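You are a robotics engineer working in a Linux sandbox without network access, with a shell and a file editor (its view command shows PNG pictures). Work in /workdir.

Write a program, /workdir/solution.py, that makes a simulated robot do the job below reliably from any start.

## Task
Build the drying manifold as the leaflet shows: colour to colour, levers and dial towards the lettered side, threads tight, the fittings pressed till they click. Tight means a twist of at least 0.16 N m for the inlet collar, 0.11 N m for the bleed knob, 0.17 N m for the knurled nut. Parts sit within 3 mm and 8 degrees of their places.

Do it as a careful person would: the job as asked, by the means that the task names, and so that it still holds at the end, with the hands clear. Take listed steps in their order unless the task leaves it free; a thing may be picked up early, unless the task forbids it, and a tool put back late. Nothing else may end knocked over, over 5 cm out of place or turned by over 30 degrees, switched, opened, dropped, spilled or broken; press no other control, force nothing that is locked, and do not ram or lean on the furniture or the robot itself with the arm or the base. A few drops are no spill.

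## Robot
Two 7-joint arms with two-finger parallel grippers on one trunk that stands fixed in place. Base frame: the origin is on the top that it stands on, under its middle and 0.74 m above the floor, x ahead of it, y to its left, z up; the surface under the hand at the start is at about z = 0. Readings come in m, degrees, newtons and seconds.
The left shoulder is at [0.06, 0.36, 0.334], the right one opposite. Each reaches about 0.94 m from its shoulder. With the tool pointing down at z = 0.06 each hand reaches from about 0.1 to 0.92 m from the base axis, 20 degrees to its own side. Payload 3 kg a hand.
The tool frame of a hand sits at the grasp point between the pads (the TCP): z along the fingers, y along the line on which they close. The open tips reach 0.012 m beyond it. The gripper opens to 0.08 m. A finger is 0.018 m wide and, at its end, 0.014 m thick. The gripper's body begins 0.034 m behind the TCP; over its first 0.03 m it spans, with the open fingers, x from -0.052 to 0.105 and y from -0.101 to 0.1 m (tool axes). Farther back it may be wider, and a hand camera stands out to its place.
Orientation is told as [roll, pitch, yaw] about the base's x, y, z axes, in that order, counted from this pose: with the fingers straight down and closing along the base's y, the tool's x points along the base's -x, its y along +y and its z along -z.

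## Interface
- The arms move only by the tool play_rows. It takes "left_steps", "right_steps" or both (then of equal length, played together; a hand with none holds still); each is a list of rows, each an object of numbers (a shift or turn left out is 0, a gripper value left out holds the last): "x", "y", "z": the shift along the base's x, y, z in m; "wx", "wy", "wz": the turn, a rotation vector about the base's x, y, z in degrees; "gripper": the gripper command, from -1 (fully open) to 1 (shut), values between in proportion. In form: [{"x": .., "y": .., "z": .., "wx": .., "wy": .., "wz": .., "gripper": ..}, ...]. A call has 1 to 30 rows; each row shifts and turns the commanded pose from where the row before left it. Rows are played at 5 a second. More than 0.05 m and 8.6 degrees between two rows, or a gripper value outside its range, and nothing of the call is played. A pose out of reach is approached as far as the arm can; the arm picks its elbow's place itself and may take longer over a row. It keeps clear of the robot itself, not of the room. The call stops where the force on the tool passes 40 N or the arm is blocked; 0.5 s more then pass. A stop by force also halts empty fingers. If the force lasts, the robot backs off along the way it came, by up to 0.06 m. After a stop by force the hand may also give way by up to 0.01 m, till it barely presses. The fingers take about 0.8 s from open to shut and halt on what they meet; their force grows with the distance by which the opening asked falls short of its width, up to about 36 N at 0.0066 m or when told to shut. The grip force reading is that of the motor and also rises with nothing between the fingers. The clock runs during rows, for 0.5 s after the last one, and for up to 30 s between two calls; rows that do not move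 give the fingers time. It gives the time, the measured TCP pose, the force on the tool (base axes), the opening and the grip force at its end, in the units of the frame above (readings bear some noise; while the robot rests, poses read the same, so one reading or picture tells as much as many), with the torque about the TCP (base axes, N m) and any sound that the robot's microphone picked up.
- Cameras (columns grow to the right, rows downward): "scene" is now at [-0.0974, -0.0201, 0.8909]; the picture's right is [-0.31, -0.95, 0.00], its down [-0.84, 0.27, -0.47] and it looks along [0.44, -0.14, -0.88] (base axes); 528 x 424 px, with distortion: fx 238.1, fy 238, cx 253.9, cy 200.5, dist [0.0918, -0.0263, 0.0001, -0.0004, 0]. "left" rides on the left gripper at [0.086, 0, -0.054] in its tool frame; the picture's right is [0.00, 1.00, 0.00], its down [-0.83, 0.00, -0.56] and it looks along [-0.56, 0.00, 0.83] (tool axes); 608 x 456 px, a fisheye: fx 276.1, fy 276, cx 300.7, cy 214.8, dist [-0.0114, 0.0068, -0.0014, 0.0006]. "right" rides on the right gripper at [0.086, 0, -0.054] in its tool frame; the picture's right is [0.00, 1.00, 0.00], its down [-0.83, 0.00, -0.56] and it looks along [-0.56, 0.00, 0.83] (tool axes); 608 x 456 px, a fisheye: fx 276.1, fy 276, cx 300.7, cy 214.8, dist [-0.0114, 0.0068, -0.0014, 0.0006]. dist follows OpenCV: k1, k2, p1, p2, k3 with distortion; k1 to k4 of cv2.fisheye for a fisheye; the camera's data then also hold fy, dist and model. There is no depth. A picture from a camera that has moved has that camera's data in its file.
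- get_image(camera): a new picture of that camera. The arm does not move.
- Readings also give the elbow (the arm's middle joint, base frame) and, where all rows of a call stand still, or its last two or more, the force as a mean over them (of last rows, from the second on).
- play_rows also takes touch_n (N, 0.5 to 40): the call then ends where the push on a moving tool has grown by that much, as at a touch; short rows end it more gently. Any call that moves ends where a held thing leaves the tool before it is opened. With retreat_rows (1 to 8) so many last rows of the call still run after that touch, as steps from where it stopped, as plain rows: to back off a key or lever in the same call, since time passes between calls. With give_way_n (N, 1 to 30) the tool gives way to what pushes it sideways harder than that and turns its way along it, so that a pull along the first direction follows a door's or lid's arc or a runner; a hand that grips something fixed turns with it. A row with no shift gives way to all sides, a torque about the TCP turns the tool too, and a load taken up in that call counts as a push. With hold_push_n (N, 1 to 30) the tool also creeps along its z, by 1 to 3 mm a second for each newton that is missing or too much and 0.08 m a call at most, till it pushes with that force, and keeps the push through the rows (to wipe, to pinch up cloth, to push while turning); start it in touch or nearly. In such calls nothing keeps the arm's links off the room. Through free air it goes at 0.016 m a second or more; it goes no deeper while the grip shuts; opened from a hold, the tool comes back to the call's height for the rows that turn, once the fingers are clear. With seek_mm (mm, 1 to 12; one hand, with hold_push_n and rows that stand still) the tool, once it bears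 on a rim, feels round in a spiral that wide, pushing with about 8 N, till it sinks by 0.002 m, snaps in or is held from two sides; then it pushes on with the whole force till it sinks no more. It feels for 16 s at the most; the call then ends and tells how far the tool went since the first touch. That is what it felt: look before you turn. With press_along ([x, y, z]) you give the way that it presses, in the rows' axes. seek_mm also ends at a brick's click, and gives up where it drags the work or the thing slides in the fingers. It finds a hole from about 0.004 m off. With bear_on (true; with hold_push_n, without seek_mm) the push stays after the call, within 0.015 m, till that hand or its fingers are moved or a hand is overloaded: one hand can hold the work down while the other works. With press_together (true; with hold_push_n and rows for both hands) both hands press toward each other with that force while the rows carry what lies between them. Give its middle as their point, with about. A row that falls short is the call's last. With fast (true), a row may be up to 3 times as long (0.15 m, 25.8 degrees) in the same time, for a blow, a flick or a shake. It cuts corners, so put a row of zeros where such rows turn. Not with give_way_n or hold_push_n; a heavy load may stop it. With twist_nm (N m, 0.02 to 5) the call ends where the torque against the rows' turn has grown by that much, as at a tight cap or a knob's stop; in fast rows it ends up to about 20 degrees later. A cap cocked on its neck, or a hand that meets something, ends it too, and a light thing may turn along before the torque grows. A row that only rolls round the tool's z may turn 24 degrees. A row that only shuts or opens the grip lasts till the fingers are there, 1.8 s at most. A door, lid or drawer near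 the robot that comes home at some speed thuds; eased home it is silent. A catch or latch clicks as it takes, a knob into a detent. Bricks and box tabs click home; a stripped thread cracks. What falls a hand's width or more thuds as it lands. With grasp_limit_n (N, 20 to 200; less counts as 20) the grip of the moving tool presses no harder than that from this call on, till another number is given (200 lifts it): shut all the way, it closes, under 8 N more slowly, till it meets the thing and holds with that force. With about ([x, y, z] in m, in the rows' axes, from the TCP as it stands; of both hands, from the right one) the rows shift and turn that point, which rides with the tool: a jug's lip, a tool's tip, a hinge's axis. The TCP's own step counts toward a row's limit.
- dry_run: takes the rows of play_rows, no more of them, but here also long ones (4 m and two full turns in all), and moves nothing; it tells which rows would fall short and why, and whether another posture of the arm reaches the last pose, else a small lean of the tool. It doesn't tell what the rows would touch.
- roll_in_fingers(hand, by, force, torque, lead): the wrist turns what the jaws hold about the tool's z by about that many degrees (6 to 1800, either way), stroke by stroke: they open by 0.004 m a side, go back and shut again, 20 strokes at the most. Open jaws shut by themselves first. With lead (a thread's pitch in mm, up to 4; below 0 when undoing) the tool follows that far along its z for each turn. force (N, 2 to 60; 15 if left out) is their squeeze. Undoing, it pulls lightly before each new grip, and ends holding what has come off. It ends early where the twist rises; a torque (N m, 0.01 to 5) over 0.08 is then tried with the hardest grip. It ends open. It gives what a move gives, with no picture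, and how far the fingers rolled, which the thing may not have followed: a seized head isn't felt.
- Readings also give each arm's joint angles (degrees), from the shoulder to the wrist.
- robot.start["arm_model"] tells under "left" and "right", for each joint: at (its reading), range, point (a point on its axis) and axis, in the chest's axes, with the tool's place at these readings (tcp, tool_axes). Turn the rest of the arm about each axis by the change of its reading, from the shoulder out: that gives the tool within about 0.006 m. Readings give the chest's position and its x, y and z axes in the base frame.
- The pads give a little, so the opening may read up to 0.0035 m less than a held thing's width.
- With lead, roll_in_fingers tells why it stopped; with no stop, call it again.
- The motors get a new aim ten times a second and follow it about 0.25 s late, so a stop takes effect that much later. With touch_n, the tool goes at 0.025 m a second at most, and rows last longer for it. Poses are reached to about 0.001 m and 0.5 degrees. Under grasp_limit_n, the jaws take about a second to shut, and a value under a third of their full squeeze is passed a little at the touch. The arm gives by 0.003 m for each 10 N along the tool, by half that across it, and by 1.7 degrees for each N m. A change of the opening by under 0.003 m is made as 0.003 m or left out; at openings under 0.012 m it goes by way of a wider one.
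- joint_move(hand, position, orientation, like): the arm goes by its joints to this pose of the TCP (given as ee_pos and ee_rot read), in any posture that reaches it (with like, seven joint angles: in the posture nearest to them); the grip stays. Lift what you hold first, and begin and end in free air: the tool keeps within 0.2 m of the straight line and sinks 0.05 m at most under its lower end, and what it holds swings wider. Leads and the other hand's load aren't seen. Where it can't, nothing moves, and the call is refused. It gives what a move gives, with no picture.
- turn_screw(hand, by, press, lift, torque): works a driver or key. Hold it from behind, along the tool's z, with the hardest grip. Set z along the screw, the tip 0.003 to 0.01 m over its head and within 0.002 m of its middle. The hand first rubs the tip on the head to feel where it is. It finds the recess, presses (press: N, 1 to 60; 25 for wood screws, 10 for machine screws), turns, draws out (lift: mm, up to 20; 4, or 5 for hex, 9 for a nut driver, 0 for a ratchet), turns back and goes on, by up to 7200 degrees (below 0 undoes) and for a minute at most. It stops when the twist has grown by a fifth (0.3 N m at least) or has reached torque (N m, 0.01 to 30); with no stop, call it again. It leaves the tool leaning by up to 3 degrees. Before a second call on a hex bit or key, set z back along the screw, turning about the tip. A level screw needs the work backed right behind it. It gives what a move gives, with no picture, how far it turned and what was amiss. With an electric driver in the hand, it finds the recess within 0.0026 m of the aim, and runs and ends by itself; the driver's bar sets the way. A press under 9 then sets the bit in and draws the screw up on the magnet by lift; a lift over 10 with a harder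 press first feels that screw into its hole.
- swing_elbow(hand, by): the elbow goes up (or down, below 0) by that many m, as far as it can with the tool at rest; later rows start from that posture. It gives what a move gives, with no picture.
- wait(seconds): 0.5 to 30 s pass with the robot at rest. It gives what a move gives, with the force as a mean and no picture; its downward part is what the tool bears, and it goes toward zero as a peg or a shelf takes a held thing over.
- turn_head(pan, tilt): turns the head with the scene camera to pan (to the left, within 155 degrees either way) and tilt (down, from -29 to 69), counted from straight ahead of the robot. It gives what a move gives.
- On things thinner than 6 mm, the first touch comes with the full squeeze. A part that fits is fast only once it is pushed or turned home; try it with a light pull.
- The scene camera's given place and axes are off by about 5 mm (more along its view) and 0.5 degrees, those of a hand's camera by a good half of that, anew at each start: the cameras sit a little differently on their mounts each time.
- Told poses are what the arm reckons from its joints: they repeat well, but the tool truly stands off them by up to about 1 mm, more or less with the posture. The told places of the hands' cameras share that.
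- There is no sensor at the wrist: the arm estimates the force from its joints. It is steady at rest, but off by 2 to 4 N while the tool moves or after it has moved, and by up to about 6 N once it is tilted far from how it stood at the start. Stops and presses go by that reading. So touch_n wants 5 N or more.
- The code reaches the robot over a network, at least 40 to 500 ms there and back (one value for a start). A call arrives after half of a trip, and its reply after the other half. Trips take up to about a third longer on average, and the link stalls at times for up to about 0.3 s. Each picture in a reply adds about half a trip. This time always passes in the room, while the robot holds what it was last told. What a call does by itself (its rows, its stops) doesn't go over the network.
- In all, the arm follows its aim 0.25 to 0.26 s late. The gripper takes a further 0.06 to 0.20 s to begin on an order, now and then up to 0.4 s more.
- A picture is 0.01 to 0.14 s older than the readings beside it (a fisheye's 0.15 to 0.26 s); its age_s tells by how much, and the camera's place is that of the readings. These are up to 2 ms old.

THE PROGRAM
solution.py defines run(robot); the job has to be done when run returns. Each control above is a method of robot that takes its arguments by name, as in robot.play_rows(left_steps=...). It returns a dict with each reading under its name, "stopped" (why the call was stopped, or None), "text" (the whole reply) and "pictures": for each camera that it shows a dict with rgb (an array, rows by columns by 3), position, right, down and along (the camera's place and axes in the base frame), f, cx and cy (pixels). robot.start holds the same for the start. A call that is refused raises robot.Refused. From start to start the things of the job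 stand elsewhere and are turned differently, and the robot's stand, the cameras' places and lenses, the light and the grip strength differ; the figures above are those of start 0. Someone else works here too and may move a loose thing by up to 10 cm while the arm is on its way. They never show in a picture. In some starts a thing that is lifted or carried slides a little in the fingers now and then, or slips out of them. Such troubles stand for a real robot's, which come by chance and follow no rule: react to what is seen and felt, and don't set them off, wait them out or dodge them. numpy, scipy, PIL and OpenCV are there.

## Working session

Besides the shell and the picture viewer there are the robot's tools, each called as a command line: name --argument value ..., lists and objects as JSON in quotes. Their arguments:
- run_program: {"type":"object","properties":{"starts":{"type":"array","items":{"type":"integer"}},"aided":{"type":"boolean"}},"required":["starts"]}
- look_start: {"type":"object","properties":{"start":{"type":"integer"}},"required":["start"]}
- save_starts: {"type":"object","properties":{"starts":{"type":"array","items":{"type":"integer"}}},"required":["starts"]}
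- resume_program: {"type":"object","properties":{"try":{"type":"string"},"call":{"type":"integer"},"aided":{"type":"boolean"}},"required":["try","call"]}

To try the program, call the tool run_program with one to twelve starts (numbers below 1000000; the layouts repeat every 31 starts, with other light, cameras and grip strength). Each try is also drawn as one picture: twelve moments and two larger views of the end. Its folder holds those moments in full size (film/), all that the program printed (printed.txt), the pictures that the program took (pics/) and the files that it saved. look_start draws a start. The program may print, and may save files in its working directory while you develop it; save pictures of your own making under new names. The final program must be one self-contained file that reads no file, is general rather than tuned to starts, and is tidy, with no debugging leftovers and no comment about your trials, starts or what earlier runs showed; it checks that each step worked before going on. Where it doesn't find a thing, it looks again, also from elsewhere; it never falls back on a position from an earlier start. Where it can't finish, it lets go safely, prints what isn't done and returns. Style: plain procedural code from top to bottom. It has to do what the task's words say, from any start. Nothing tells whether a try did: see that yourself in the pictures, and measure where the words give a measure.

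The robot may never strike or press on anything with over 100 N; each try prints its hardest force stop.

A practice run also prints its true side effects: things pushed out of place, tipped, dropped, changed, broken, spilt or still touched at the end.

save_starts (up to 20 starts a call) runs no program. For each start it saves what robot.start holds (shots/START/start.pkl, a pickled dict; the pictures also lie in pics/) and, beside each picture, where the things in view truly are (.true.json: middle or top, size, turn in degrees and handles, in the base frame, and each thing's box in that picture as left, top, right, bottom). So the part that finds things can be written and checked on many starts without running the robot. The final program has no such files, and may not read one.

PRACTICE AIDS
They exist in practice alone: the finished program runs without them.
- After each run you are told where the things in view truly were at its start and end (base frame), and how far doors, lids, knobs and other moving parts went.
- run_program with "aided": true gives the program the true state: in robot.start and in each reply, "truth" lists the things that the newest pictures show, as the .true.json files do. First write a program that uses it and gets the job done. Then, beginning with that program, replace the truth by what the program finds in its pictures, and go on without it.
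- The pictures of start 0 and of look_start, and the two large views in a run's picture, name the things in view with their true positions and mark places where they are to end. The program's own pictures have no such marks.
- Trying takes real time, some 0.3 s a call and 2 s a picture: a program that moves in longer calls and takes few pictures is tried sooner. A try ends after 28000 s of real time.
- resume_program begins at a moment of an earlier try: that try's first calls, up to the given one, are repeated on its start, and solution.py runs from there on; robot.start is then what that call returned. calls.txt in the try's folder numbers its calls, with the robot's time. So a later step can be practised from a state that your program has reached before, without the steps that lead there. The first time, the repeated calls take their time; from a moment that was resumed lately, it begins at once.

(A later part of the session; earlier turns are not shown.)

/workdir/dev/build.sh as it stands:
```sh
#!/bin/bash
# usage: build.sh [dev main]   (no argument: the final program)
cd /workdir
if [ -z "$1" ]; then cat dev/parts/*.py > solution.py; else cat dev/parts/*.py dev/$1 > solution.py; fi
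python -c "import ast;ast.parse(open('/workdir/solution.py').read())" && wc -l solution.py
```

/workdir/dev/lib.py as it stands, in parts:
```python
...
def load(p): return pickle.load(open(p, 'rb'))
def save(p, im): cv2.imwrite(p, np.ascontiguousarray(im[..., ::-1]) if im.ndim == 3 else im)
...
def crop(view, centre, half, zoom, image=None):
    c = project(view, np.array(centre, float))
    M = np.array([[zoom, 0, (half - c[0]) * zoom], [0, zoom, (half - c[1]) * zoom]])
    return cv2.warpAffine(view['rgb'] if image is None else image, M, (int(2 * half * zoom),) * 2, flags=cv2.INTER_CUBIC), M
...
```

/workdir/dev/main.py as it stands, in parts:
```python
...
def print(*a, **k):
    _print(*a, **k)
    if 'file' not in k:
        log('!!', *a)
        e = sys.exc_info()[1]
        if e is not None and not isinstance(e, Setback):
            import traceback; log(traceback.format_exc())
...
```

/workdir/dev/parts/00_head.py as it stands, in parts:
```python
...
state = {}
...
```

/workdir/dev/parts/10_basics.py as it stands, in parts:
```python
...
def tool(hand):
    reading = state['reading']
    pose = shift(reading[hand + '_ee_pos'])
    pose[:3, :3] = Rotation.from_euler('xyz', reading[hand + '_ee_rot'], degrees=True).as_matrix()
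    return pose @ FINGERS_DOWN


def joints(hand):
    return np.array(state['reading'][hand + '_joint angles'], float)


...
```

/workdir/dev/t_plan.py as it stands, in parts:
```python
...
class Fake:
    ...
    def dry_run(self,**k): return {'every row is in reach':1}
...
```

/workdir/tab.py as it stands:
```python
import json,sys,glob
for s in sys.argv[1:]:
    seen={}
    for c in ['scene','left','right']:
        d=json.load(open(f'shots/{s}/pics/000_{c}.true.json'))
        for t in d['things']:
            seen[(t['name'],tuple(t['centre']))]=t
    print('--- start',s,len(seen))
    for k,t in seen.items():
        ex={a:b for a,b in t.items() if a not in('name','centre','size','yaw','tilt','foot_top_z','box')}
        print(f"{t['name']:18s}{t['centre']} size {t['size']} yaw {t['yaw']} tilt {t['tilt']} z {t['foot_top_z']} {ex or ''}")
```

```bash
cd /workdir; cat dev/parts/40_parts.py dev/parts/35_bench.py
```

```text
# ---------------------------------------------------------------- finding the parts

def family(kind):
    return kind.split()[-1]


def postures(kind):
    """The ways in which a part can rest on a level surface, as rotations."""
    standing = {'valve': range(0, 360, 45), 'gauge': range(0, 180, 15), 'eye': range(0, 180, 10)}.get(family(kind), [0])
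    ways = [turn(UP, yaw) for yaw in standing]
    if kind not in ('eye', 'gauge', 'filter'):
        ways += [turn(UP, yaw) @ turn(AHEAD, 180) for yaw in standing]
    rolls = (68, -68) if family(kind) == 'valve' else (0,)
    return ways + [turn(UP, yaw) @ turn(SIDEWAYS, 90) @ turn(UP, roll) for yaw in range(0, 360, 15) for roll in rolls]


def resting(shape, rotation, point):
    """The pose of a shape that is turned like this and rests on a level surface at point."""
    middle = apply(rotation, middle_of(shape))
    return shift(point - np.r_[middle[:2], apply(rotation, corners_of(shape))[:, 2].min()]) @ rotation


def body(part):
    return placed(SHAPES[part['kind']], part['pose'])


def centre(part):
    return apply(part['pose'], middle_of(SHAPES[part['kind']]))


def surroundings(*but):
    return fixtures() + [each for part in world['parts'] if part['pose'] is not None
                         and not any(part is other for other in but) for each in body(part)]


def views_of(point, views, screens, count):
    """The nearest views that show the space round a point."""
    ring = point + np.array([(0, 0, 0), (0.012, 0, 0), (-0.012, 0, 0), (0, 0.012, 0), (0, -0.012, 0)])
    showing = [view for view in views if in_sight(view, ring, screens).sum() >= 3]
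    return sorted(showing, key=lambda view: length(view['pose'][:3, 3] - point))[:count]


def salience(view, paint):
    """A map of where a part of this paint may be.

    Bare metal shows as a grey patch on something else, or as edges of several directions close together."""
    patches = painted(view, paint) / np.float32(255)
    if paint != 'steel':
        return patches
    dx, dy = (cv2.Sobel(view['tones'], cv2.CV_32F, *order) / 8 for order in ((1, 0), (0, 1)))
    damping = ((dx * dx + dy * dy).sum(axis=2) + 0.05 ** 2) * 255 / (cv2.dilate(painted(view, paint), np.ones((3, 3))) + 1.0)
    xx, xy, yy = (cv2.GaussianBlur((a * b).sum(axis=2) / damping, (0, 0), 7) for a, b in ((dx, dx), (dx, dy), (dy, dy)))
    alone = cv2.GaussianBlur(patches, (0, 0), 5) - 1.5 * cv2.GaussianBlur(patches, (0, 0), 24)
    return np.maximum(2 * (xx + yy - np.hypot(xx - yy, 2 * xy)), alone)


def supports():
    return placed(BOARD, world['board']) + placed(BLOCK_BODY, world['block'])


def find_spots(views, paints, middle, half_x, half_y):
    """For each paint the points, a little above the surface, where a part of it may be."""
    grid = level_grid(middle, half_x, half_y, 3 * MM)
    solid = surroundings()
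    ground = heights(solid, grid)
    grid[..., 2] = ground + 0.008
    free = ground <= heights(supports(), grid) + MM
    weights = [in_sight(view, grid.reshape(-1, 3), solid).reshape(free.shape) / length(grid - view['pose'][:3, 3]) ** 5
               for view in views]
    spots = {}
    for paint in paints:
        fused = sum(weight * sample(salience(view, paint), project(view, grid)) for view, weight in zip(views, weights))
        fused = cv2.GaussianBlur(np.float32(free * fused / (sum(weights) + 10)), (0, 0), 2.2)
        spots[paint] = grid[(fused >= cv2.dilate(fused, np.ones((11, 11)))) & (fused > 0.28)]
    return spots


def on_rack(level):
    return BOARD_TOP + MM < level < BLOCK_TOP - 0.01


def groundings(shape, pose):
    """The pose raised or lowered onto each surface that lies under the shape's middle; a stem may stand in a rack."""
    under = level_grid(apply(pose, shape[0]['corners'].mean(axis=0)), 3 * MM, 3 * MM, 5.9 * MM)
    grounds = set(heights(supports(), under).round(3).ravel())
    if on_rack(max(grounds)) and pose[2, 2] > 0.9 and pose[2, 3] < max(grounds) - 4 * MM:
        grounds = [RACK_FLOOR]
    return [raised(pose, ground - apply(pose, corners_of(shape))[:, 2].min()) for ground in grounds]


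def settle(shape, pose, views, screens):
    """Refines a resting part's pose; it may lean only where it lies over a step."""
    pose = refine(shape, pose, views, screens, (5 * MM, 5 * MM, 1e-6, 1e-3, 1e-3, 10), (6, 4))
    inner = apply(pose, 0.9 * corners_of(shape) + 0.1 * middle_of(shape))
    if len(views) > 1 and np.ptp(heights(supports(), inner)) > MM:
        return refine(shape, pose, views, screens, (5 * MM, 5 * MM, 3 * MM, 10, 10, 10), (5, 5, 4, 3, 2))
    return refine(shape, pose, views, screens, (5 * MM, 5 * MM, 1e-6, 1e-3, 1e-3, 10), (3, 2))


def belief(kind, pose, views, screens):
    """A find's likeness, less where it lies on the block or where the fingers have closed on nothing."""
    middle = apply(pose, middle_of(SHAPES[kind]))
    odd = heights(supports(), middle[None])[0] > BLOCK_TOP - MM or any(length(middle - miss) < 0.01 for miss in world['misses'])
    return likeness(SHAPES[kind], pose, views, screens)[0] - 0.15 * odd


def best_at(kind, spot, views, screens):
    """The likeliest pose of a part of this kind near a spot, with its likeness."""
    shape = SHAPES[kind]
    ground = heights(supports(), spot[None])[0]
    poses = [resting(shape, way, np.r_[spot[:2], ground]) for way in postures(kind)]
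    if on_rack(ground):
        poses += [resting(shape, way, np.r_[spot[:2], RACK_FLOOR]) for way in postures(kind) if way[2, 2] > 0.9]
    found = search(shape, poses, views[:1], screens, 3 * MM * (4 + int(size_of(shape) / 0.014)), 3 * MM)
    poses = [pose for _, pose in found[:5]] + [pose for _, pose in found[5:] if abs(pose[2, 2]) > 0.9][:3]
    if kind == 'gauge':
        poses += [pose @ turn(UP, 180) for pose in poses]
    found = search(shape, [each for pose in poses for each in groundings(shape, pose)], views[:3], screens, 9 * MM, 3 * MM)
    poses = [settle(shape, pose, views, screens) for score, pose in found[:3] if score > max(0.3, 0.8 * found[0][0])]
    return max([(belief(kind, pose, views, screens), pose) for pose in poses], key=lambda result: result[0], default=(0, None))


def paint_of(kind):
    return {'filter': 'black', 'eye': 'black', 'nut': 'steel', 'knob': 'steel', 'gauge': 'steel'}.get(kind, SHAPES[kind][0]['paint'])


def overlaps(kind, pose):
    """Whether a part at this pose would lie inside something else than the board."""
    solid = surroundings()[len(BOARD):]
    return any(near(solid, each['corners'].mean(axis=0), -MM) for each in placed(SHAPES[kind], pose))


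def find_parts(views, middle, half_x, half_y):
    """Gives a pose to each part without one that the views show in this area."""
    for metal in (False, True):
        kinds = sorted({part['kind'] for part in world['parts'] if part['pose'] is None
                        and (paint_of(part['kind']) == 'steel') == metal})
        finds = []
        for paint, spots in find_spots(views, set(map(paint_of, kinds)), middle, half_x, half_y).items():
            for spot in spots:
                screens = near(surroundings(), spot, 0.07)
                showing = views_of(spot + UP * 0.01, views, screens, 4)
                finds += [(*best_at(kind, spot, showing, screens), kind) for kind in kinds
                          if showing and paint_of(kind) == paint]
        for score, pose, kind in sorted(finds, key=lambda find: -find[0]):
            part = next((part for part in world['parts'] if part['kind'] == kind and part['pose'] is None), None)
            if part and score > LIKE_ENOUGH and not overlaps(kind, pose):
                part.update(pose=pose, score=score)


# ---------------------------------------------------------------- the block, the board and what stands round them

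def level_grid(middle, half_x, half_y, cell):
    xs, ys = np.arange(-half_x, half_x, cell), np.arange(-half_y, half_y, cell)
    return middle + np.stack(np.broadcast_arrays(xs[:, None], ys[None], 0), axis=-1)


def sight_kit(view):
    """The rough poses of the block and the board in the head's picture, or None."""
    table = level_grid(np.array([0.42, 0, BLOCK_TOP]), 0.3, 0.65, 4 * MM)
    cameras['scene']['gains'] = balance([view], table[::5, ::5].reshape(-1, 3), np.array([135, 135, 128]))
    develop(view)
    orange = cv2.GaussianBlur(np.float32(sample(painted(view, 'orange'), project(view, table))), (0, 0), 14)
    middle = table.reshape(-1, 3)[orange.argmax()]
    score, block = search(BLOCK_FACE, [shift(middle) @ turn(UP, yaw) for yaw in range(0, 360, 4)],
                          [view], [], 0.06, 5 * MM)[0]
    if score < 0.35:
        return None
    block = refine(BLOCK_FACE, block, [view], [], (0.01, 0.01, 1e-6, 1e-3, 1e-3, 4), (3, 2, 2))
    beneath = shift([block[0, 3], block[1, 3], BOARD_TOP])
    board = search(BOARD, [beneath @ turn(UP, yaw) for yaw in range(-40, 41, 2)], [view],
                   placed(BLOCK_BODY, block), 0.12, 5 * MM)[0][1]
    return block, refine(BOARD, board, [view], placed(BLOCK_BODY, block), (0.01, 0.01, 1e-6, 1e-3, 1e-3, 2), (3, 2, 2))


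def calibrate(hand, views, block):
    """Finds the hand camera's colour cast and true mount from its views of the block; gives the block's pose."""
    lens = cameras[hand]
    wood = apply(block, [(x, y, BOARD_TOP - BLOCK_TOP) for x in (-0.11, -0.095, 0.095, 0.11)
                         for y in np.arange(-0.3, 0.3, 0.01)])
    lens['gains'] = balance(views, wood, np.array([170, 144, 104]))
    for view in views:
        develop(view)
    block = search(BLOCK_FACE, [block @ turn(UP, yaw) for yaw in (-3, -1.5, 0, 1.5, 3)], views, [], 0.024, 3 * MM)[0][1]
    give, drift = np.array([5 * MM] * 3 + [0.6] * 3 + [0.01, 0.01, 0.7 * MM, 0.1, 0.1, 3, 1]), np.zeros(13)

    def mounted(unknowns):
        return [dict(view, pose=view['told'] @ nudge(unknowns)) for view in views]

    def residual(unknowns):
        return np.concatenate([misfit(view, block @ nudge(unknowns[6:]), each) + unknowns[12] * each[3]
                               for view, each in zip(mounted(unknowns), found)])

    for reach in (9, 7, 5, 3, 2.5, 2.5):
        found = [edges(BLOCK_FACE, block @ nudge(drift[6:]), view, [], reach) for view in mounted(drift)]
        drift = drift + solve(lambda step: residual(drift + step), give, drift)
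    lens['mount'] = drift[:6]
    for view in views:
        develop(view)
    return block @ nudge(drift[6:])


def fixtures():
    """Everything that stands on the table, but for the parts."""
    return (placed(BOARD + LEAFLET, world['board']) + placed(BLOCK, world['block']) + world['cloths']
            + [each for hand in HANDS for each in placed(ARM_FOOT, shift(arms[hand]['points'][0] * (1, 1, 0)))])


def near(pieces, point, distance):
    return [each for each in pieces if (each['normals'] @ point + each['offsets']).max() < distance]


def heights(pieces, points):
    """The height of the topmost piece over each point; 0 where there is only the table."""
    top = np.zeros(points.shape[:-1])
    for each in pieces:
        low, high = each['corners'].min(axis=0), each['corners'].max(axis=0)
        over = (points[..., 0] >= low[0]) & (points[..., 0] <= high[0]) & (points[..., 1] >= low[1]) & (points[..., 1] <= high[1])
        rise = each['normals'][:, 2:] + 1e-9
        level = -(each['normals'][:, :2] @ points[over][:, :2].T + each['offsets'][:, None]) / rise
        upper = np.where(rise > 0, level, 9).min(axis=0)
        top[over] = np.maximum(top[over], upper * (upper > np.where(rise < 0, level, -9).max(axis=0)))
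    return top


def gathered(views, image_of, points, screens=()):
    """What each view shows at these points, NaN where it doesn't show them."""
    flat = points.reshape(-1, 3)
    layers = []
    for view in views:
        values = np.float32(sample(image_of(view), project(view, points)))
        values[~in_sight(view, flat, screens).reshape(points.shape[:-1])] = np.nan
        layers.append(values)
    return np.ma.masked_invalid(layers)


def find_cloths(pair):
    """Convex pieces round the large coloured things beside the board, from two views taken side by side."""
    grid = level_grid(pair[0]['pose'][:3, 3] * (1, 1, 0), 0.26, 0.2, 4 * MM)
    levels, unlike = np.arange(0, 0.11, 3 * MM), []
    for level in levels:
        one, two = gathered(pair, lambda view: view['detail'], grid + UP * level).filled(0)
        alike, first, second = (cv2.GaussianBlur(product, (0, 0), 3) for product in (one * two, one * one, two * two))
        unlike.append(1 - alike / np.sqrt(first * second + 1e-10))
    grid[..., 2] = levels[cv2.medianBlur(np.uint8(np.argmin(unlike, axis=0)), 7)]
    colour = gathered(pair, lambda view: painted(view, 'coloured'), grid)
    rich = (colour.filled(0).min(axis=0) > 128) & (heights(fixtures(), grid) == 0)
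    count, labels = cv2.connectedComponents(cv2.morphologyEx(np.uint8(rich), cv2.MORPH_OPEN, np.ones((9, 9))))
    grid[..., 2] *= cv2.erode(np.uint8(~colour.mask.any(axis=0)), np.ones((11, 11)))
    tops = [grid[labels == label] + UP * MM for label in range(1, count)]
    return [piece(np.vstack([top, top * (1, 1, 0)]) / MM, None) for top in tops]
```

```bash
cd /workdir; for s in 8 14 10 3 0; do echo "--- $s"; grep -v "^pinch\|dry_run" runs/018_start$s/log.txt | cut -c1-200 | awk 'NR<=400' | grep -n "stopped\|!!\|free\|take \|push" | tail -14; done
```

```text
--- 8
14: take yellow valve left foot w12 o26 cost 1.0 lean 0
16:   #91 play_rows l  {'stopped': "stopped in row 3 (left hand): the force on the tool changed by as much as was asked; the commanded pose now lies on the row's line, as far along as the tool got", 'sto
21:== free 11 yellow valve call 132 t 301 real 167
22: take yellow valve left any w29 o43 cost 4.0 lean 0
24:   #148 play_rows l  {'stopped': "stopped in row 3 (left hand): the force on the tool changed by as much as was asked; the commanded pose now lies on the row's line, as far along as the tool got", 'st
29:== free 11 yellow valve call 196 t 437 real 247
30: take yellow valve left any w50 o64 cost 4.8 lean 0
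32:   #211 play_rows l  {'stopped': "stopped in row 3 (left hand): the force on the tool changed by as much as was asked; the commanded pose now lies on the row's line, as far along as the tool got", 'st
37:== free 11 yellow valve call 239 t 530 real 320
38: take yellow valve left foot w12 o21 cost 4.9 lean 15
44:== free 11 yellow valve call 585 t 1223 real 710
45: take yellow valve right foot w12 o26 cost 4.1 lean 0
48:   #609 play_rows r  {'stopped': "stopped in row 3 (right hand): the force on the tool changed by as much as was asked; the commanded pose now lies on the row's line, as far along as the tool got", 's
54:!! not found
--- 14
100:   #538 play_rows l  {'stopped': "stopped in row 1 (left hand): the force on the tool changed by as much as was asked; the commanded pose now lies on the row's line, as far along as the tool got", 'st
101:   #539 play_rows l  {'stopped': "stopped in row 1 (left hand): the force on the tool changed by as much as was asked; the commanded pose now lies on the row's line, as far along as the tool got", 'st
102:   #548 play_rows l  {'stopped': "stopped in row 1 (left hand): the force on the tool changed by as much as was asked; the commanded pose now lies on the row's line, as far along as the tool got", 'st
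103:   #549 play_rows l  {'stopped': "stopped in row 1 (left hand): the force on the tool changed by as much as was asked; the commanded pose now lies on the row's line, as far along as the tool got", 'st
104:   #558 play_rows l  {'stopped': "stopped in row 2 (left hand): the force on the tool changed by as much as was asked; the commanded pose now lies on the row's line, as far along as the tool got", 'st
105:   #618 play_rows l  {'stopped': "stopped in row 1 (left hand): the force on the tool changed by as much as was asked; the commanded pose now lies on the row's line, as far along as the tool got", 'st
106:   #619 play_rows l  {'stopped': "stopped in row 1 (left hand): the force on the tool changed by as much as was asked; the commanded pose now lies on the row's line, as far along as the tool got", 'st
107:   #630 play_rows l  {'stopped': 'stopped in row 3 (left hand): the held thing left the tool; the commanded pose is now the measured one', 'stopped in row 3 (left hand)': 'the held thing left the tool
112:== free 7 stopper call 699 t 1466 real 876
113: take stopper right foot w12 o26 cost 0.4 lean 0
114:!! the fingers did not close on it
119:== free 7 stopper call 838 t 1715 real 1009
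120: take stopper right foot w12 o26 cost 0.0 lean 0
121:!! it is no longer there
--- 10
32:   #159 play_rows l  {'stopped': 'stopped in row 8 (left hand): the held thing left the tool; the commanded pose is now the measured one', 'stopped in row 8 (left hand)': 'the held thing left the tool
33:   #160 play_rows l  {'stopped': 'stopped in row 4 (left hand): the force on the tool passed its limit at 40 N (the readings are from after the stop); the commanded pose is now the measured one', 'sto
37:== free 6 gauge call 218 t 437 real 264
38: take gauge left foot w14 o28 cost 1.2 lean 15
40:   #234 play_rows l  {'stopped': "stopped in row 3 (left hand): the force on the tool changed by as much as was asked; the commanded pose now lies on the row's line, as far along as the tool got", 'st
46:== free 6 gauge call 480 t 960 real 587
47: take gauge left foot w14 o28 cost 1.0 lean 0
49:   #495 play_rows l  {'stopped': "stopped in row 3 (left hand): the force on the tool changed by as much as was asked; the commanded pose now lies on the row's line, as far along as the tool got", 'st
55:== free 6 gauge call 629 t 1258 real 749
56: take gauge right foot w14 o28 cost 2.0 lean 0
59:   #648 play_rows r  {'stopped': "stopped in row 3 (right hand): the force on the tool changed by as much as was asked; the commanded pose now lies on the row's line, as far along as the tool got", 's
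65:== free 6 gauge call 836 t 1695 real 998
66: take gauge left any w40 o54 cost 3.0 lean 0
68:   #854 play_rows l  {'stopped': "stopped in row 3 (left hand): the force on the tool changed by as much as was asked; the commanded pose now lies on the row's line, as far along as the tool got", 'st
--- 3
4:== free 9 red valve call 16 t 26 real 15
5: take red valve right any w35 o49 cost 3.8 lean 0
7:!! b: it left the fingers
12:== free 9 red valve call 88 t 167 real 122
13: take red valve right foot w12 o26 cost 1.4 lean 15
15:!! b: no place to put it down
16:!! b: no place to put it down
17:!! b: no place to put it down
18:!! b: no place to put it down
19:!! b: no place to put it down
20:!! b: no place to put it down
--- 0
21: take blue tail right top w12 o26 cost 1.0 lean 0
23:   #173 play_rows r  {'stopped': "stopped in row 3 (right hand): the force on the tool changed by as much as was asked; the commanded pose now lies on the row's line, as far along as the tool got", 's
28:== free 14 blue tail call 352 t 648 real 397
29: take blue tail right any w46 o60 cost 5.5 lean 30
31:!! no place to put it down
32:!! r: no place to put it down
33:!! r: no place to put it down
34:!! r: no place to put it down
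35:!! r: no place to put it down
36:!! r: no place to put it down
37:!! r: no place to put it down
38:!! r: no place to put it down
41:!! l: not found
43:!! l: not found
```

```bash
cd /workdir; export OMP_NUM_THREADS=1; python - <<'E'
import pickle, numpy as np
np.set_printoptions(precision=1,suppress=True,linewidth=200)
for s in (8,14):
    out=pickle.load(open(f'runs/018_start{s}/pinch.pkl','rb'))
    for i,o in enumerate(out):
        goal=o['pose']@o['grip']['pose']
        if o['w'][0]<0.002 or i>len(out)-3: print(s,i,goal[:3,3]*1000,(o['tool'][:3,3]-goal[:3,3])*1000,o['f'],o['w'][0], np.array(o['spot'])*1000)
E
grep -v "^pinch\|dry_run" runs/018_start8/log.txt | sed -n 44,60p | cut -c1-120,260-420; grep -v "^pinch\|dry_run" runs/018_start14/log.txt | sed -n 1,22p | cut -c1-90,260-420; ls runs/018_start14 | head -30
```

```text
8 3 [258.4 -17.9  25.5] [ 2.3  3.3 51.6] [0.1, 0.7, -1.3] 0.0 [243.  -4.  17.]
8 6 [261.9  -1.6  22.5] [-0.7 -2.  47.8] [0.5, -0.2, -0.9] 0.0 [249.  -9.  17.]
8 7 [251.3  -8.4  22.5] [ 2.4 -4.  42.3] [-0.6, -0.8, -0.1] 0.0 [249. -10.  17.]
8 24 [242.2   7.5  22.5] [-0.   0.5  0.2] [0.6, -0.1, -0.7] 0.0 [279. -39.  17.]
8 27 [253.5 -30.7  22.5] [0.4 0.6 0.1] [0.4, 0.7, -0.7] 0.0 [258.   7.  17.]
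8 28 [248.   -2.4  22.5] [0.3 0.  0.6] [0.7, 0.5, -1.6] 0.0 [267.  35.  17.]
8 38 [247.5  -8.2  22.5] [ 0.1 -0.9 52.1] [0.4, 0.4, -0.9] 0.0 [251.  -3.  17.]
8 39 [234.9 -11.1  25.5] [ 2.9 -2.8 31.9] [0.2, 0.2, -0.4] 0.0 [250.  -9.  17.]
14 0 [246.7 -12.4  22.5] [-1.3 -2.2 40. ] [0.5, 1.0, 0.8] 0.0 [257.  -6.  19.]
14 1 [277.   16.9  22.5] [-0.1  0.1  9.4] [2.0, 2.2, 1.9] 0.0 [283.  29.  10.]
14 2 [281.3   8.8  22.5] [0.2 0.2 9.4] [0.0, 1.2, 2.5] 0.0 [283.  29.  10.]
14 4 [283.1  34.5  22.5] [0.2 0.5 0.1] [1.8, 2.0, 4.8] 0.0 [269.  14.  10.]
14 9 [278.6  24.3  22.5] [ 0.3 -0.5  8.9] [0.4, 1.0, 2.8] 0.0 [281.  22.  10.]
14 11 [267.2  36.   22.5] [ 4.9 -6.9 53.6] [1.1, 0.2, 0.3] 0.0 [262.  43.  10.]
14 18 [273.9  22.   22.5] [ 0.1  0.  -0.1] [1.4, 0.0, 2.0] 0.0299 [264.   4.  10.]
14 19 [260.5   1.7  22.5] [0.4 0.  0.3] [1.1, 1.1, 2.2] 0.0184 [277.  13.  10.]
== free 11 yellow valve call 585 t 1223 real 710
 take yellow valve right foot w12 o26 cost 4.1 lean 0
   #589 joint_move l {'hand': 'left', 'position': [0.33, 0.68, 0.33], 'orientation': [0, 0, 30], 'like': [-20.0, -25.0, 
  taken pic69 w10.6
   #609 play_rows r  {'stopped': "stopped in row 3 (right hand): the force on the tool changed by as much as was asked; ed by as much as was asked; the commanded pose now lies on the row's line, as far along as the tool got"} p[267.2 -25.9  23.1] f[-1.8, -0.8, 1.7] m0.24 w10.6
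  release rise -17.5
 confirm yellow valve pic71 n2 0.73 at [249.3  -9.9  17.5] tilt 90 err [-0.7 -0.9  0.5] true tilt 90
   #631 joint_move l {'hand': 'left', 'position': [0.33, 0.68, 0.33], 'orientation': [0, 0, 30], 'like': [-20.0, -25.0, 
 confirm yellow valve pic74 n2 0.73 nopose true [[0.429, 0.24, 0.017]]
 confirm yellow valve pic103 n2 0.31 nopose true [[0.429, 0.24, 0.017]]
!! not found
   #749 joint_move r {'hand': 'right', 'position': [0.33, -0.68, 0.33], 'orientation': [0, 0, -30], 'like': [-20.0, -25.
CAP
cpu 125
== end call 775 t 1715 real 1105
layout 14
 confirm stopper pic2 n2 0.77 at [278.3 396.2  18.9] tilt 90 err [-0.7 -0.8 -0.1] true til
 confirm stopper pic4 n2 0.75 at [278.4 395.9  18.9] tilt 90 err [-0.6 -1.1 -0.1] true til
== free 7 stopper call 19 t 34 real 20
 take stopper right any w28 o42 cost 6.2 lean 15
  taken pic5 w27.4
   #35 play_rows r  {'stopped': "stopped in row 3 (right hand): the force on the tool chand by as much as was asked; the commanded pose now lies on the row's line, as far along as the tool got"} p[254.8  -5.   24.4] f[0.9, 0.4, -0.5] m-0.09 w27.4
  release rise -18.0
 confirm stopper pic7 n2 0.82 at [257.5  -5.6  18.9] tilt 90 err [ 0.5  0.4 -0.1] true til
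   #57 joint_move l {'hand': 'left', 'position': [0.33, 0.68, 0.33], 'orientation': [0, 0,
 confirm stopper pic10 n2 0.82 nopose true [[0.303, 0.087, 0.019]]
 confirm stopper pic15 n2 0.83 at [302.5  86.4  18.9] tilt 90 err [-0.5 -0.6 -0.1] true ti
== free 7 stopper call 82 t 164 real 111
 take stopper right any w30 o44 cost 3.0 lean 0
   #88 play_rows r  {'stopped': "stopped in row 1 (right hand): the force on the tool chand by as much as was asked; the commanded pose now lies on the row's line, as far along as the tool got"} p[301.7  88.2  40.5] f[1.6, 0.4, 0.8] m-0.01 w43.9
   #89 play_rows r  {'stopped': "stopped in row 1 (right hand): the force on the tool chand by as much as was asked; the commanded pose now lies on the row's line, as far along as the tool got"} p[301.8  88.3  40.5] f[0.7, -0.7, -0.1] m-0.07 w43.9
!! the fingers met something
 confirm stopper pic18 n2 0.82 at [302.4  86.6  18.9] tilt 90 err [-0.6 -0.4 -0.1] true ti
   #102 joint_move r {'hand': 'right', 'position': [0.33, -0.68, 0.33], 'orientation': [0,
 confirm stopper pic20 n2 0.82 at [302.4  86.8  18.9] tilt 90 err [-0.6 -0.2 -0.1] true ti
== free 7 stopper call 108 t 219 real 143
 take stopper right any w30 o44 cost 4.0 lean 0
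calls.txt
ck_108.pkl
ck_159.pkl
ck_184.pkl
ck_19.pkl
ck_211.pkl
ck_238.pkl
ck_265.pkl
ck_344.pkl
ck_367.pkl
ck_390.pkl
ck_415.pkl
ck_699.pkl
ck_82.pkl
ck_838.pkl
confirm_002.pkl
confirm_004.pkl
confirm_007.pkl
confirm_010.pkl
confirm_015.pkl
confirm_018.pkl
confirm_020.pkl
confirm_023.pkl
confirm_028.pkl
confirm_030.pkl
confirm_033.pkl
confirm_035.pkl
confirm_038.pkl
confirm_040.pkl
confirm_043.pkl
```

```bash
cd /workdir; ls runs/018_start14/film runs/018_start14/*.png runs/018_start14/pics | head -30; grep -v "^pinch\|dry_run" runs/018_start14/log.txt | sed -n 22,75p | sed "s/{'stopped': .stopped in row \([0-9]*\) ([a-z]* hand): \(.\{24\}\).*} p\[/STOP r\1 \2 p[/" | grep -v joint_move | cut -c1-150
```

```text
runs/018_start14/film.png

runs/018_start14/film:
00_0s.png
01_57s.png
02_107s.png
03_164s.png
04_264s.png
05_425s.png
06_652s.png
07_872s.png
08_1073s.png
09_1261s.png
10_1553s.png
11_1851s.png

runs/018_start14/pics:
000_left.json
000_left.png
000_right.json
000_right.png
000_scene.json
000_scene.png
011_right.json
011_right.png
015_right.json
015_right.png
020_right.json
020_right.png
023_right.json
 take stopper right any w30 o44 cost 4.0 lean 0
   #114 play_rows r  STOP r3 the force on the tool ch p[300.8  86.6  22.2] f[-0.3, 1.5, -0.4] m-0.14 w43.9
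  taken pic21 w29.5
  release rise -18.3
 confirm stopper pic23 n2 0.82 nopose true [[0.265, -0.003, 0.01]]
 confirm stopper pic28 n2 0.43 at [268.   -8.2  23. ] tilt 180 err [ 3.  -5.2 13. ] true tilt 90
 confirm stopper pic30 n2 0.46 at [266.4  -8.2  23. ] tilt 180 err [ 1.4 -5.2 13. ] true tilt 90
== free 7 stopper call 159 t 322 real 205
 take stopper right top w20 o34 cost 0.0 lean 0
!! it is no longer there
 confirm stopper pic33 n2 0.48 at [266.6  -8.3  23. ] tilt 180 err [ 1.6 -5.3 13. ] true tilt 90
 confirm stopper pic35 n2 0.47 at [266.7  -7.9  23. ] tilt 180 err [ 1.7 -4.9 13. ] true tilt 90
== free 7 stopper call 184 t 385 real 236
 take stopper left top w20 o34 cost 1.0 lean 0
   #191 play_rows l  STOP r1 the force on the tool ch p[266.9  -7.7  31.9] f[1.6, 2.3, 1.3] m0.07 w34.6
   #192 play_rows l  STOP r1 the force on the tool ch p[267.2  -7.7  31.9] f[1.2, 1.7, 2.7] m-0.05 w34.6
!! the fingers met something
 confirm stopper pic38 n2 0.46 at [266.9  -8.7  23. ] tilt 180 err [ 1.9 -4.7 13. ] true tilt 90
 confirm stopper pic40 n2 0.46 at [266.5  -8.7  23. ] tilt 180 err [ 1.5 -4.7 13. ] true tilt 90
== free 7 stopper call 211 t 447 real 268
 take stopper left top w20 o34 cost 2.0 lean 0
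   #218 play_rows l  STOP r1 the force on the tool ch p[267.   -8.9  31.9] f[0.3, 1.6, 1.6] m-0.06 w33.8
   #219 play_rows l  STOP r1 the force on the tool ch p[266.9  -8.9  31.9] f[0.2, 1.1, 2.4] m0.05 w33.8
!! the fingers met something
 confirm stopper pic43 n2 0.46 at [266.6  -8.5  23. ] tilt 180 err [ 1.6 -4.5 13. ] true tilt 90
 confirm stopper pic45 n2 0.47 at [266.8  -8.4  23. ] tilt 180 err [ 1.8 -4.4 13. ] true tilt 90
== free 7 stopper call 238 t 509 real 303
 take stopper left top w20 o34 cost 3.0 lean 0
   #245 play_rows l  STOP r1 the force on the tool ch p[265.9  -8.2  31.9] f[0.4, 0.3, 1.0] m0.02 w34.2
   #246 play_rows l  STOP r1 the force on the tool ch p[265.6  -8.2  31.7] f[0.7, 0.6, 0.6] m-0.08 w34.2
!! the fingers met something
 confirm stopper pic48 n2 0.48 at [267.   -9.1  23. ] tilt 180 err [ 2.  -5.1 13. ] true tilt 90
 confirm stopper pic50 n2 0.47 at [266.7  -8.5  23. ] tilt 180 err [ 1.7 -4.5 13. ] true tilt 90
== free 7 stopper call 265 t 573 real 335
 take stopper left top w20 o34 cost 4.0 lean 0
!! the fingers did not close on it
 confirm stopper pic53 n2 0.47 nopose true [[0.253, 0.012, 0.01]]
 confirm stopper pic58 n2 0.35 nopose true [[0.253, 0.012, 0.01]]
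   #334 play_rows l  {'heard': 'thud'} p[721.2 419.7 172.1] f[1.2, -0.2, 2.5] m-0.03 w79.9
 confirm stopper pic72 n2 0.84 at [670.7 390.3   9.9] tilt 90 err [ 0.7  1.3 -0.1] true tilt 90
 confirm stopper pic74 n2 0.84 at [670.9 390.3   9.9] tilt 90 err [ 0.9  1.3 -0.1] true tilt 90
== free 7 stopper call 344 t 761 real 452
 take stopper left foot w12 o26 cost 0.0 lean 0
   #350 play_rows l  STOP r1 the force on the tool ch p[671.6 401.1  31.9] f[-0.4, 0.7, 0.2] m0.05 w25.6
   #351 play_rows l  STOP r1 the force on the tool ch p[671.8 400.9  31.9] f[0.6, 0.4, 0.5] m-0.01 w25.6
!! the fingers met something
 confirm stopper pic77 n2 0.84 at [670.6 390.    9.9] tilt 90 err [ 0.6  1.  -0.1] true tilt 90
 confirm stopper pic79 n2 0.84 at [670.7 390.4   9.9] tilt 90 err [ 0.7  1.4 -0.1] true tilt 90
== free 7 stopper call 367 t 802 real 472
 take stopper left foot w12 o26 cost 3.5 lean 30
   #373 play_rows l  STOP r1 the force on the tool ch p[671.1 417.1  34.9] f[1.5, 0.7, 2.5] m-0.02 w25.2
```

View /workdir/runs/018_start14/film.png

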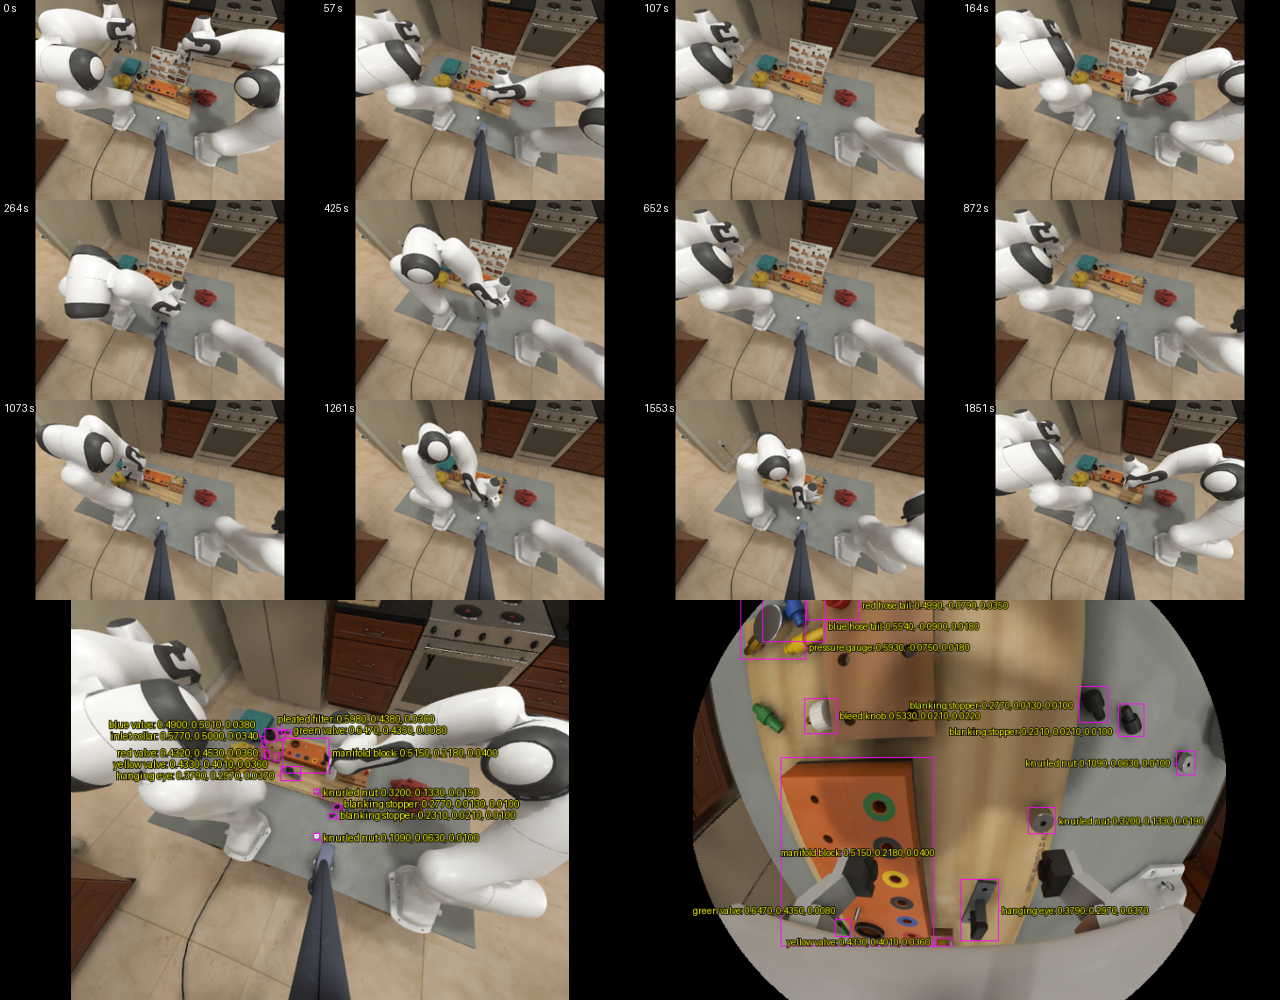

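```bash
cd /workdir; sed -n 44,66p runs/018_start14/calls.txt | cut -c1-220; grep "#57 " runs/018_start14/log.txt | cut -c1-600; echo; sed -n 622,640p runs/018_start8/calls.txt | cut -c1-200;  grep "#631 " runs/018_start8/log.txt | cut -c1-600; python tab.py 14 | head -3;  python tab.py 8 | head -3; ls runs/018_start14/pics | tr '\n' ' ' | cut -c1-600
```

```text
44 88.1 s play_rows
45 88.2 s get_image
46 90.8 s play_rows
47 91.6 s play_rows
48 92.4 s play_rows
49 93.2 s play_rows
50 94.6 s play_rows
51 96.2 s play_rows
52 97.8 s play_rows
53 98.5 s play_rows
54 100.0 s play_rows
55 100.0 s get_image
56 101.7 s play_rows
57 107.4 s joint_move
58 107.8 s dry_run
59 113.6 s play_rows
60 113.7 s get_image
61 113.8 s dry_run
62 120.5 s play_rows
63 123.0 s play_rows
64 123.1 s get_image
65 123.6 s dry_run
66 130.2 s play_rows
   #57 joint_move l {'hand': 'left', 'position': [0.33, 0.68, 0.33], 'orientation': [0, 0, 30], 'like': [-20.0, -25.0, -28.0, 142.0, -13.0, 61.0, -9.0]} {} p[329.7 680.  329.9] f[0.2, 0.6, -0.2] m-0.06 w29.9

622 1306.0 s play_rows
623 1307.0 s play_rows
624 1308.7 s play_rows
625 1310.5 s play_rows
626 1312.4 s play_rows
627 1313.5 s play_rows
628 1315.1 s play_rows
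629 1315.4 s get_image
630 1317.7 s play_rows
631 1323.4 s joint_move
632 1323.9 s dry_run
633 1329.9 s play_rows
634 1330.2 s get_image
635 1330.7 s dry_run
636 1337.6 s play_rows
637 1340.5 s play_rows
638 1340.8 s get_image
639 1341.8 s dry_run
640 1348.6 s play_rows
   #631 joint_move l {'hand': 'left', 'position': [0.33, 0.68, 0.33], 'orientation': [0, 0, 30], 'like': [-20.0, -25.0, -28.0, 142.0, -13.0, 61.0, -9.0]} {} p[330.3 680.1 329.6] f[1.7, 0.2, -0.6] m0.03 w29.9
--- start 14 16
manifold block    [0.405, 0.12, 0.04] size [0.3, 0.128, 0.061] yaw -90.0 tilt 0 z [0.009, 0.07] 
pleated filter    [0.493, 0.343, 0.03] size [0.036, 0.036, 0.042] yaw 15.0 tilt 0 z [0.009, 0.051] 
--- start 8 16
manifold block    [0.405, -0.18, 0.04] size [0.3, 0.128, 0.061] yaw -90.0 tilt 0 z [0.009, 0.07] 
pleated filter    [0.578, 0.106, 0.021] size [0.036, 0.036, 0.042] yaw 57.0 tilt 0 z [0.0, 0.042] 
000_left.json 000_left.png 000_right.json 000_right.png 000_scene.json 000_scene.png 011_right.json 011_right.png 015_right.json 015_right.png 020_right.json 020_right.png 023_right.json 023_right.png 029_right.json 029_right.png 052_left.json 052_left.png 057_left.json 057_left.png 069_left.json 069_left.png 077_left.json 077_left.png 082_left.json 082_left.png 087_left.json 087_left.png 092_left.json 092_left.png 095_left.json 095_left.png 100_right.json 100_right.png 104_right.json 104_right.png 109_right.json 109_right.png 120_right.json 120_right.png 124_right.json 124_right.png 131_right
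```

```bash
cd /workdir; python - <<'E'
from PIL import Image
ims=[Image.open(f'runs/018_start14/film/{n}.png').convert('RGB') for n in ('00_0s','01_57s','02_107s','03_164s')]
print(ims[0].size)
W,H=ims[0].size
box=(int(W*.2),int(H*.15),int(W*.8),int(H*.65))
c=[i.crop(box).resize((600,int(600*(box[3]-box[1])/(box[2]-box[0])))) for i in ims]
o=Image.new('RGB',(1200,2*c[0].size[1]))
for k,i in enumerate(c): o.paste(i,((k%2)*600,(k//2)*c[0].size[1]))
o.save('pics/tmp.png')
E
python - <<'E'
import json,glob
for f in sorted(glob.glob('/workdir/runs/018_start14/pics/0[0-7]*.json')):
    j=json.load(open(f)); print(f[-16:], {k:j[k] for k in j if k in ('position','t')})
E
```

```text
(640, 400)
cs/000_left.json {'position': [0.3793, 0.4683, 0.3993]}
s/000_right.json {'position': [0.505, -0.0225, 0.3596]}
s/000_scene.json {'position': [-0.0985, 0.0205, 0.8901]}
s/011_right.json {'position': [0.3806, 0.3372, 0.1939]}
s/015_right.json {'position': [0.2096, 0.3977, 0.2178]}
s/020_right.json {'position': [0.3363, 0.2923, 0.1929]}
s/023_right.json {'position': [0.2093, 0.3965, 0.2179]}
s/029_right.json {'position': [0.2118, 0.3942, 0.1481]}
cs/052_left.json {'position': [0.1471, -0.0051, 0.1929]}
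cs/057_left.json {'position': [0.2644, -0.1234, 0.1921]}
cs/069_left.json {'position': [0.1751, -0.0631, 0.1325]}
cs/077_left.json {'position': [0.1395, -0.0045, 0.1937]}
```

View /workdir/pics/tmp.png

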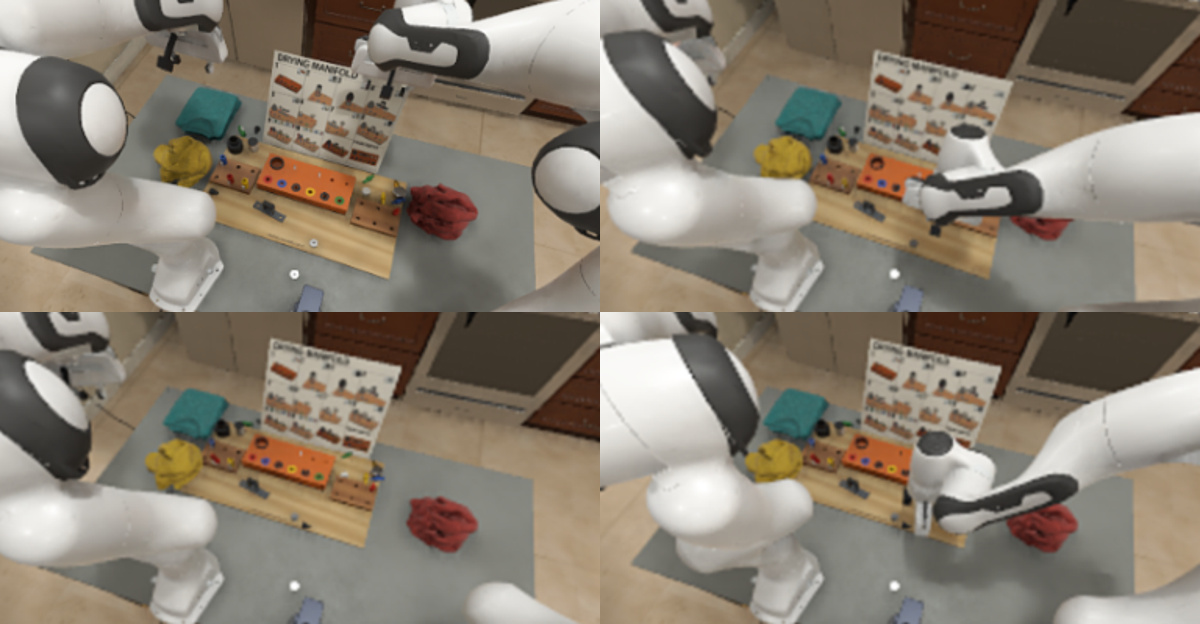

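```bash
cd /workdir; cat > dev/exp2.py <<'E'
np.set_printoptions(suppress=True, linewidth=200, precision=1)
def run(robot):
    state.update(robot=robot, reading=robot.wait(seconds=0.5), clicks=0); h = 'left'
    print(tool(h)[:3, 3] * 1000, state['reading'][h + '_ee_rot'], joints(h), robot.start.get('text', '')[:10])
    for row in ({'z': 0.1}, {'z': 0.1, 'y': 0.03}, {'z': 0.1, 'x': 0.03}, {'z': 0.1, 'wz': 10}, {'z': 0.1, 'wz': -10}):
        r = robot.dry_run(left_steps=[row]); print(row, r['text'][:400].replace('\n', ' '))
    r = robot.play_rows(left_steps=[{'z': 0.04}] * 3); print({k: v for k, v in r.items() if not k.startswith(('right', 'chest', 'head', 'text', 'pict'))})
E
dev/build.sh exp2.py
```

```text
1689 solution.py
```

resume_program --try "018_start14" --call 55 --aided true

```text
start 14: the program ran to its end; ended at 102 s after 7 calls; force stops 0; side effects: none; picture: runs/019_start14/film.png
truly, at the start (base frame, m): manifold block middle [0.405, 0.12, 0.04], turned -90.0 degrees; pleated filter middle [0.493, 0.343, 0.03], turned 15.0 degrees; hanging eye middle [0.275, 0.203, 0.037], turned 79.0 degrees; inlet collar middle [0.473, 0.405, 0.034], turned -90.0 degrees; knurled nut middle [0.109, 0.063, 0.01], turned -41.0 degrees; knurled nut middle [0.215, 0.037, 0.019], turned -41.0 degrees; bleed knob middle [0.44, -0.073, 0.022], turned -171.0 degrees; pressure gauge middle [0.488, -0.17, 0.018], turned -65.0 degrees; blanking stopper middle [0.279, 0.397, 0.019], turned -178.0 degrees; blanking stopper middle [0.574, 0.364, 0.01], turned -174.0 degrees; red valve middle [0.327, 0.358, 0.036], turned -90.0 degrees; blue valve middle [0.389, 0.41, 0.036], turned -90.0 degrees; yellow valve middle [0.327, 0.306,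 0.036], turned -90.0 degrees; green valve middle [0.553, 0.415, 0.014], turned 133.0 degrees; red hose tail middle [0.393, -0.174, 0.035], turned -90.0 degrees; blue hose tail middle [0.444, -0.179, 0.017], turned -142.0 degrees
truly, at the end (base frame, m): manifold block middle [0.405, 0.12, 0.04], turned -90.0 degrees; hanging eye middle [0.275, 0.203, 0.037], turned 79.0 degrees; inlet collar middle [0.473, 0.405, 0.034], turned -90.0 degrees; knurled nut middle [0.109, 0.063, 0.01], turned -41.0 degrees; knurled nut middle [0.215, 0.037, 0.019], turned -41.0 degrees; bleed knob middle [0.44, -0.073, 0.022], turned -171.0 degrees; pressure gauge middle [0.488, -0.17, 0.018], turned -65.0 degrees; blanking stopper middle [0.257, -0.006, 0.019], turned -179.0 degrees; red valve middle [0.327, 0.358, 0.036], turned -90.0 degrees; blue valve middle [0.389, 0.41, 0.036], turned -90.0 degrees; yellow valve middle [0.327, 0.306, 0.036], turned -90.0 degrees; red hose tail middle [0.393, -0.174, 0.035], turned -90.0 degrees; blue hose tail middle [0.444, -0.179, 0.017], turned -142.0 degrees; yellow hose tail middle [0.437, -0.132, 0.017], turned 98.0 degrees; green hose tail middle [0.495, -0.072, 0.018], turned -128.0 degrees; drying manifold parts board middle [0.358, 0.12, 0.013], turned -90.0 degrees
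ar as the arm can': 'row 1 (row 1: joint 7 at its end (1 is at the shoulder); short by 0.009 m and 1.0 degrees)', "left joints allow a turn about the tool's z of": [0.0, -330.0], 'truth': [{'name': 'manifold block', 'centre': [0.405, 0.12, 0.04], 'size': [0.3, 0.128, 0.061], 'yaw': -90.0, 'tilt': 0, 'foot_top_z': [0.009, 0.07]}, {'name': 'pleated filter', 'centre': [0.493, 0.343, 0.03], 'size': [0.036, 0.036, 0.042], 'yaw': 15.0, 'tilt': 0, 'foot_top_z': [0.009, 0.051]}, {'name': 'hanging eye', 'centre': [0.275, 0.203, 0.037], 'size': [0.112, 0.026, 0.056], 'yaw': 79.0, 'tilt': 0, 'foot_top_z': [0.009, 0.065]}, {'name': 'inlet collar', 'centre': [0.473, 0.405, 0.034], 'size': [0.056, 0.056, 0.05], 'yaw': -90.0, 'tilt': 0, 'foot_top_z': [0.009, 0.059]}, {'name': 'knurled nut', 'centre': [0.109, 0.063, 0.01], 'size': [0.025, 0.025, 0.019], 'yaw': -41.0, 'tilt': 0, 'foot_top_z': [0.0, 0.019]}, {'name': 'knurled nut', 'centre': [0.215, 0.037, 0.019], 'size': [0.025, 0.025, 0.019], 'yaw': -41.0, 'tilt': 0, 'foot_top_z': [0.009, 0.028]}, {'name': 'bleed knob', 'centre': [0.44, -0.073, 0.022], 'size': [0.026, 0.026, 0.026], 'yaw': -171.0, 'tilt': 0, 'foot_top_z': [0.009, 0.035]}, {'name': 'pressure gauge', 'centre': [0.488, -0.17, 0.018], 'size': [0.04, 0.018, 0.065], 'yaw': -65.0, 'tilt': 90, 'foot_top_z': [0.009, 0.027]}, {'name': 'blanking stopper', 'centre': [0.257, -0.006, 0.019], 'size': [0.02, 0.02, 0.028], 'yaw': -179.0, 'tilt': 90, 'foot_top_z': [0.005, 0.033]}, {'name': 'blanking stopper', 'centre': [0.574, 0.364, 0.01], 'size': [0.02, 0.02, 0.028], 'yaw': -174.0, 'tilt': 90, 'foot_top_z': [0.0, 0.02]}, {'name': 'red valve', 'centre': [0.327, 0.358, 0.036], 'size': [0.02, 0.028, 0.048], 'yaw': -90.0, 'tilt': 0, 'foot_top_z': [0.012, 0.06]}, {'name': 'blue valve', 'centre':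 [0.389, 0.41, 0.036], 'size': [0.02, 0.028, 0.048], 'yaw': -90.0, 'tilt': 0, 'foot_top_z': [0.012, 0.06]}, {'name': 'yellow valve', 'centre': [0.327, 0.306, 0.036], 'size': [0.02, 0.028, 0.048], 'yaw': -90.0, 'tilt': 0, 'foot_top_z': [0.012, 0.06]}, {'name': 'green valve', 'centre': [0.553, 0.415, 0.014], 'size': [0.02, 0.028, 0.048], 'yaw': 133.0, 'tilt': 90, 'foot_top_z': [-0.002, 0.029]}, {'name': 'red hose tail', 'centre': [0.393, -0.174, 0.035], 'size': [0.017, 0.017, 0.046], 'yaw': -90.0, 'tilt': 0, 'foot_top_z': [0.012, 0.058]}, {'name': 'blue hose tail', 'centre': [0.444, -0.179, 0.017], 'size': [0.017, 0.017, 0.046], 'yaw': -142.0, 'tilt': 90, 'foot_top_z': [0.007, 0.027]}]}
```

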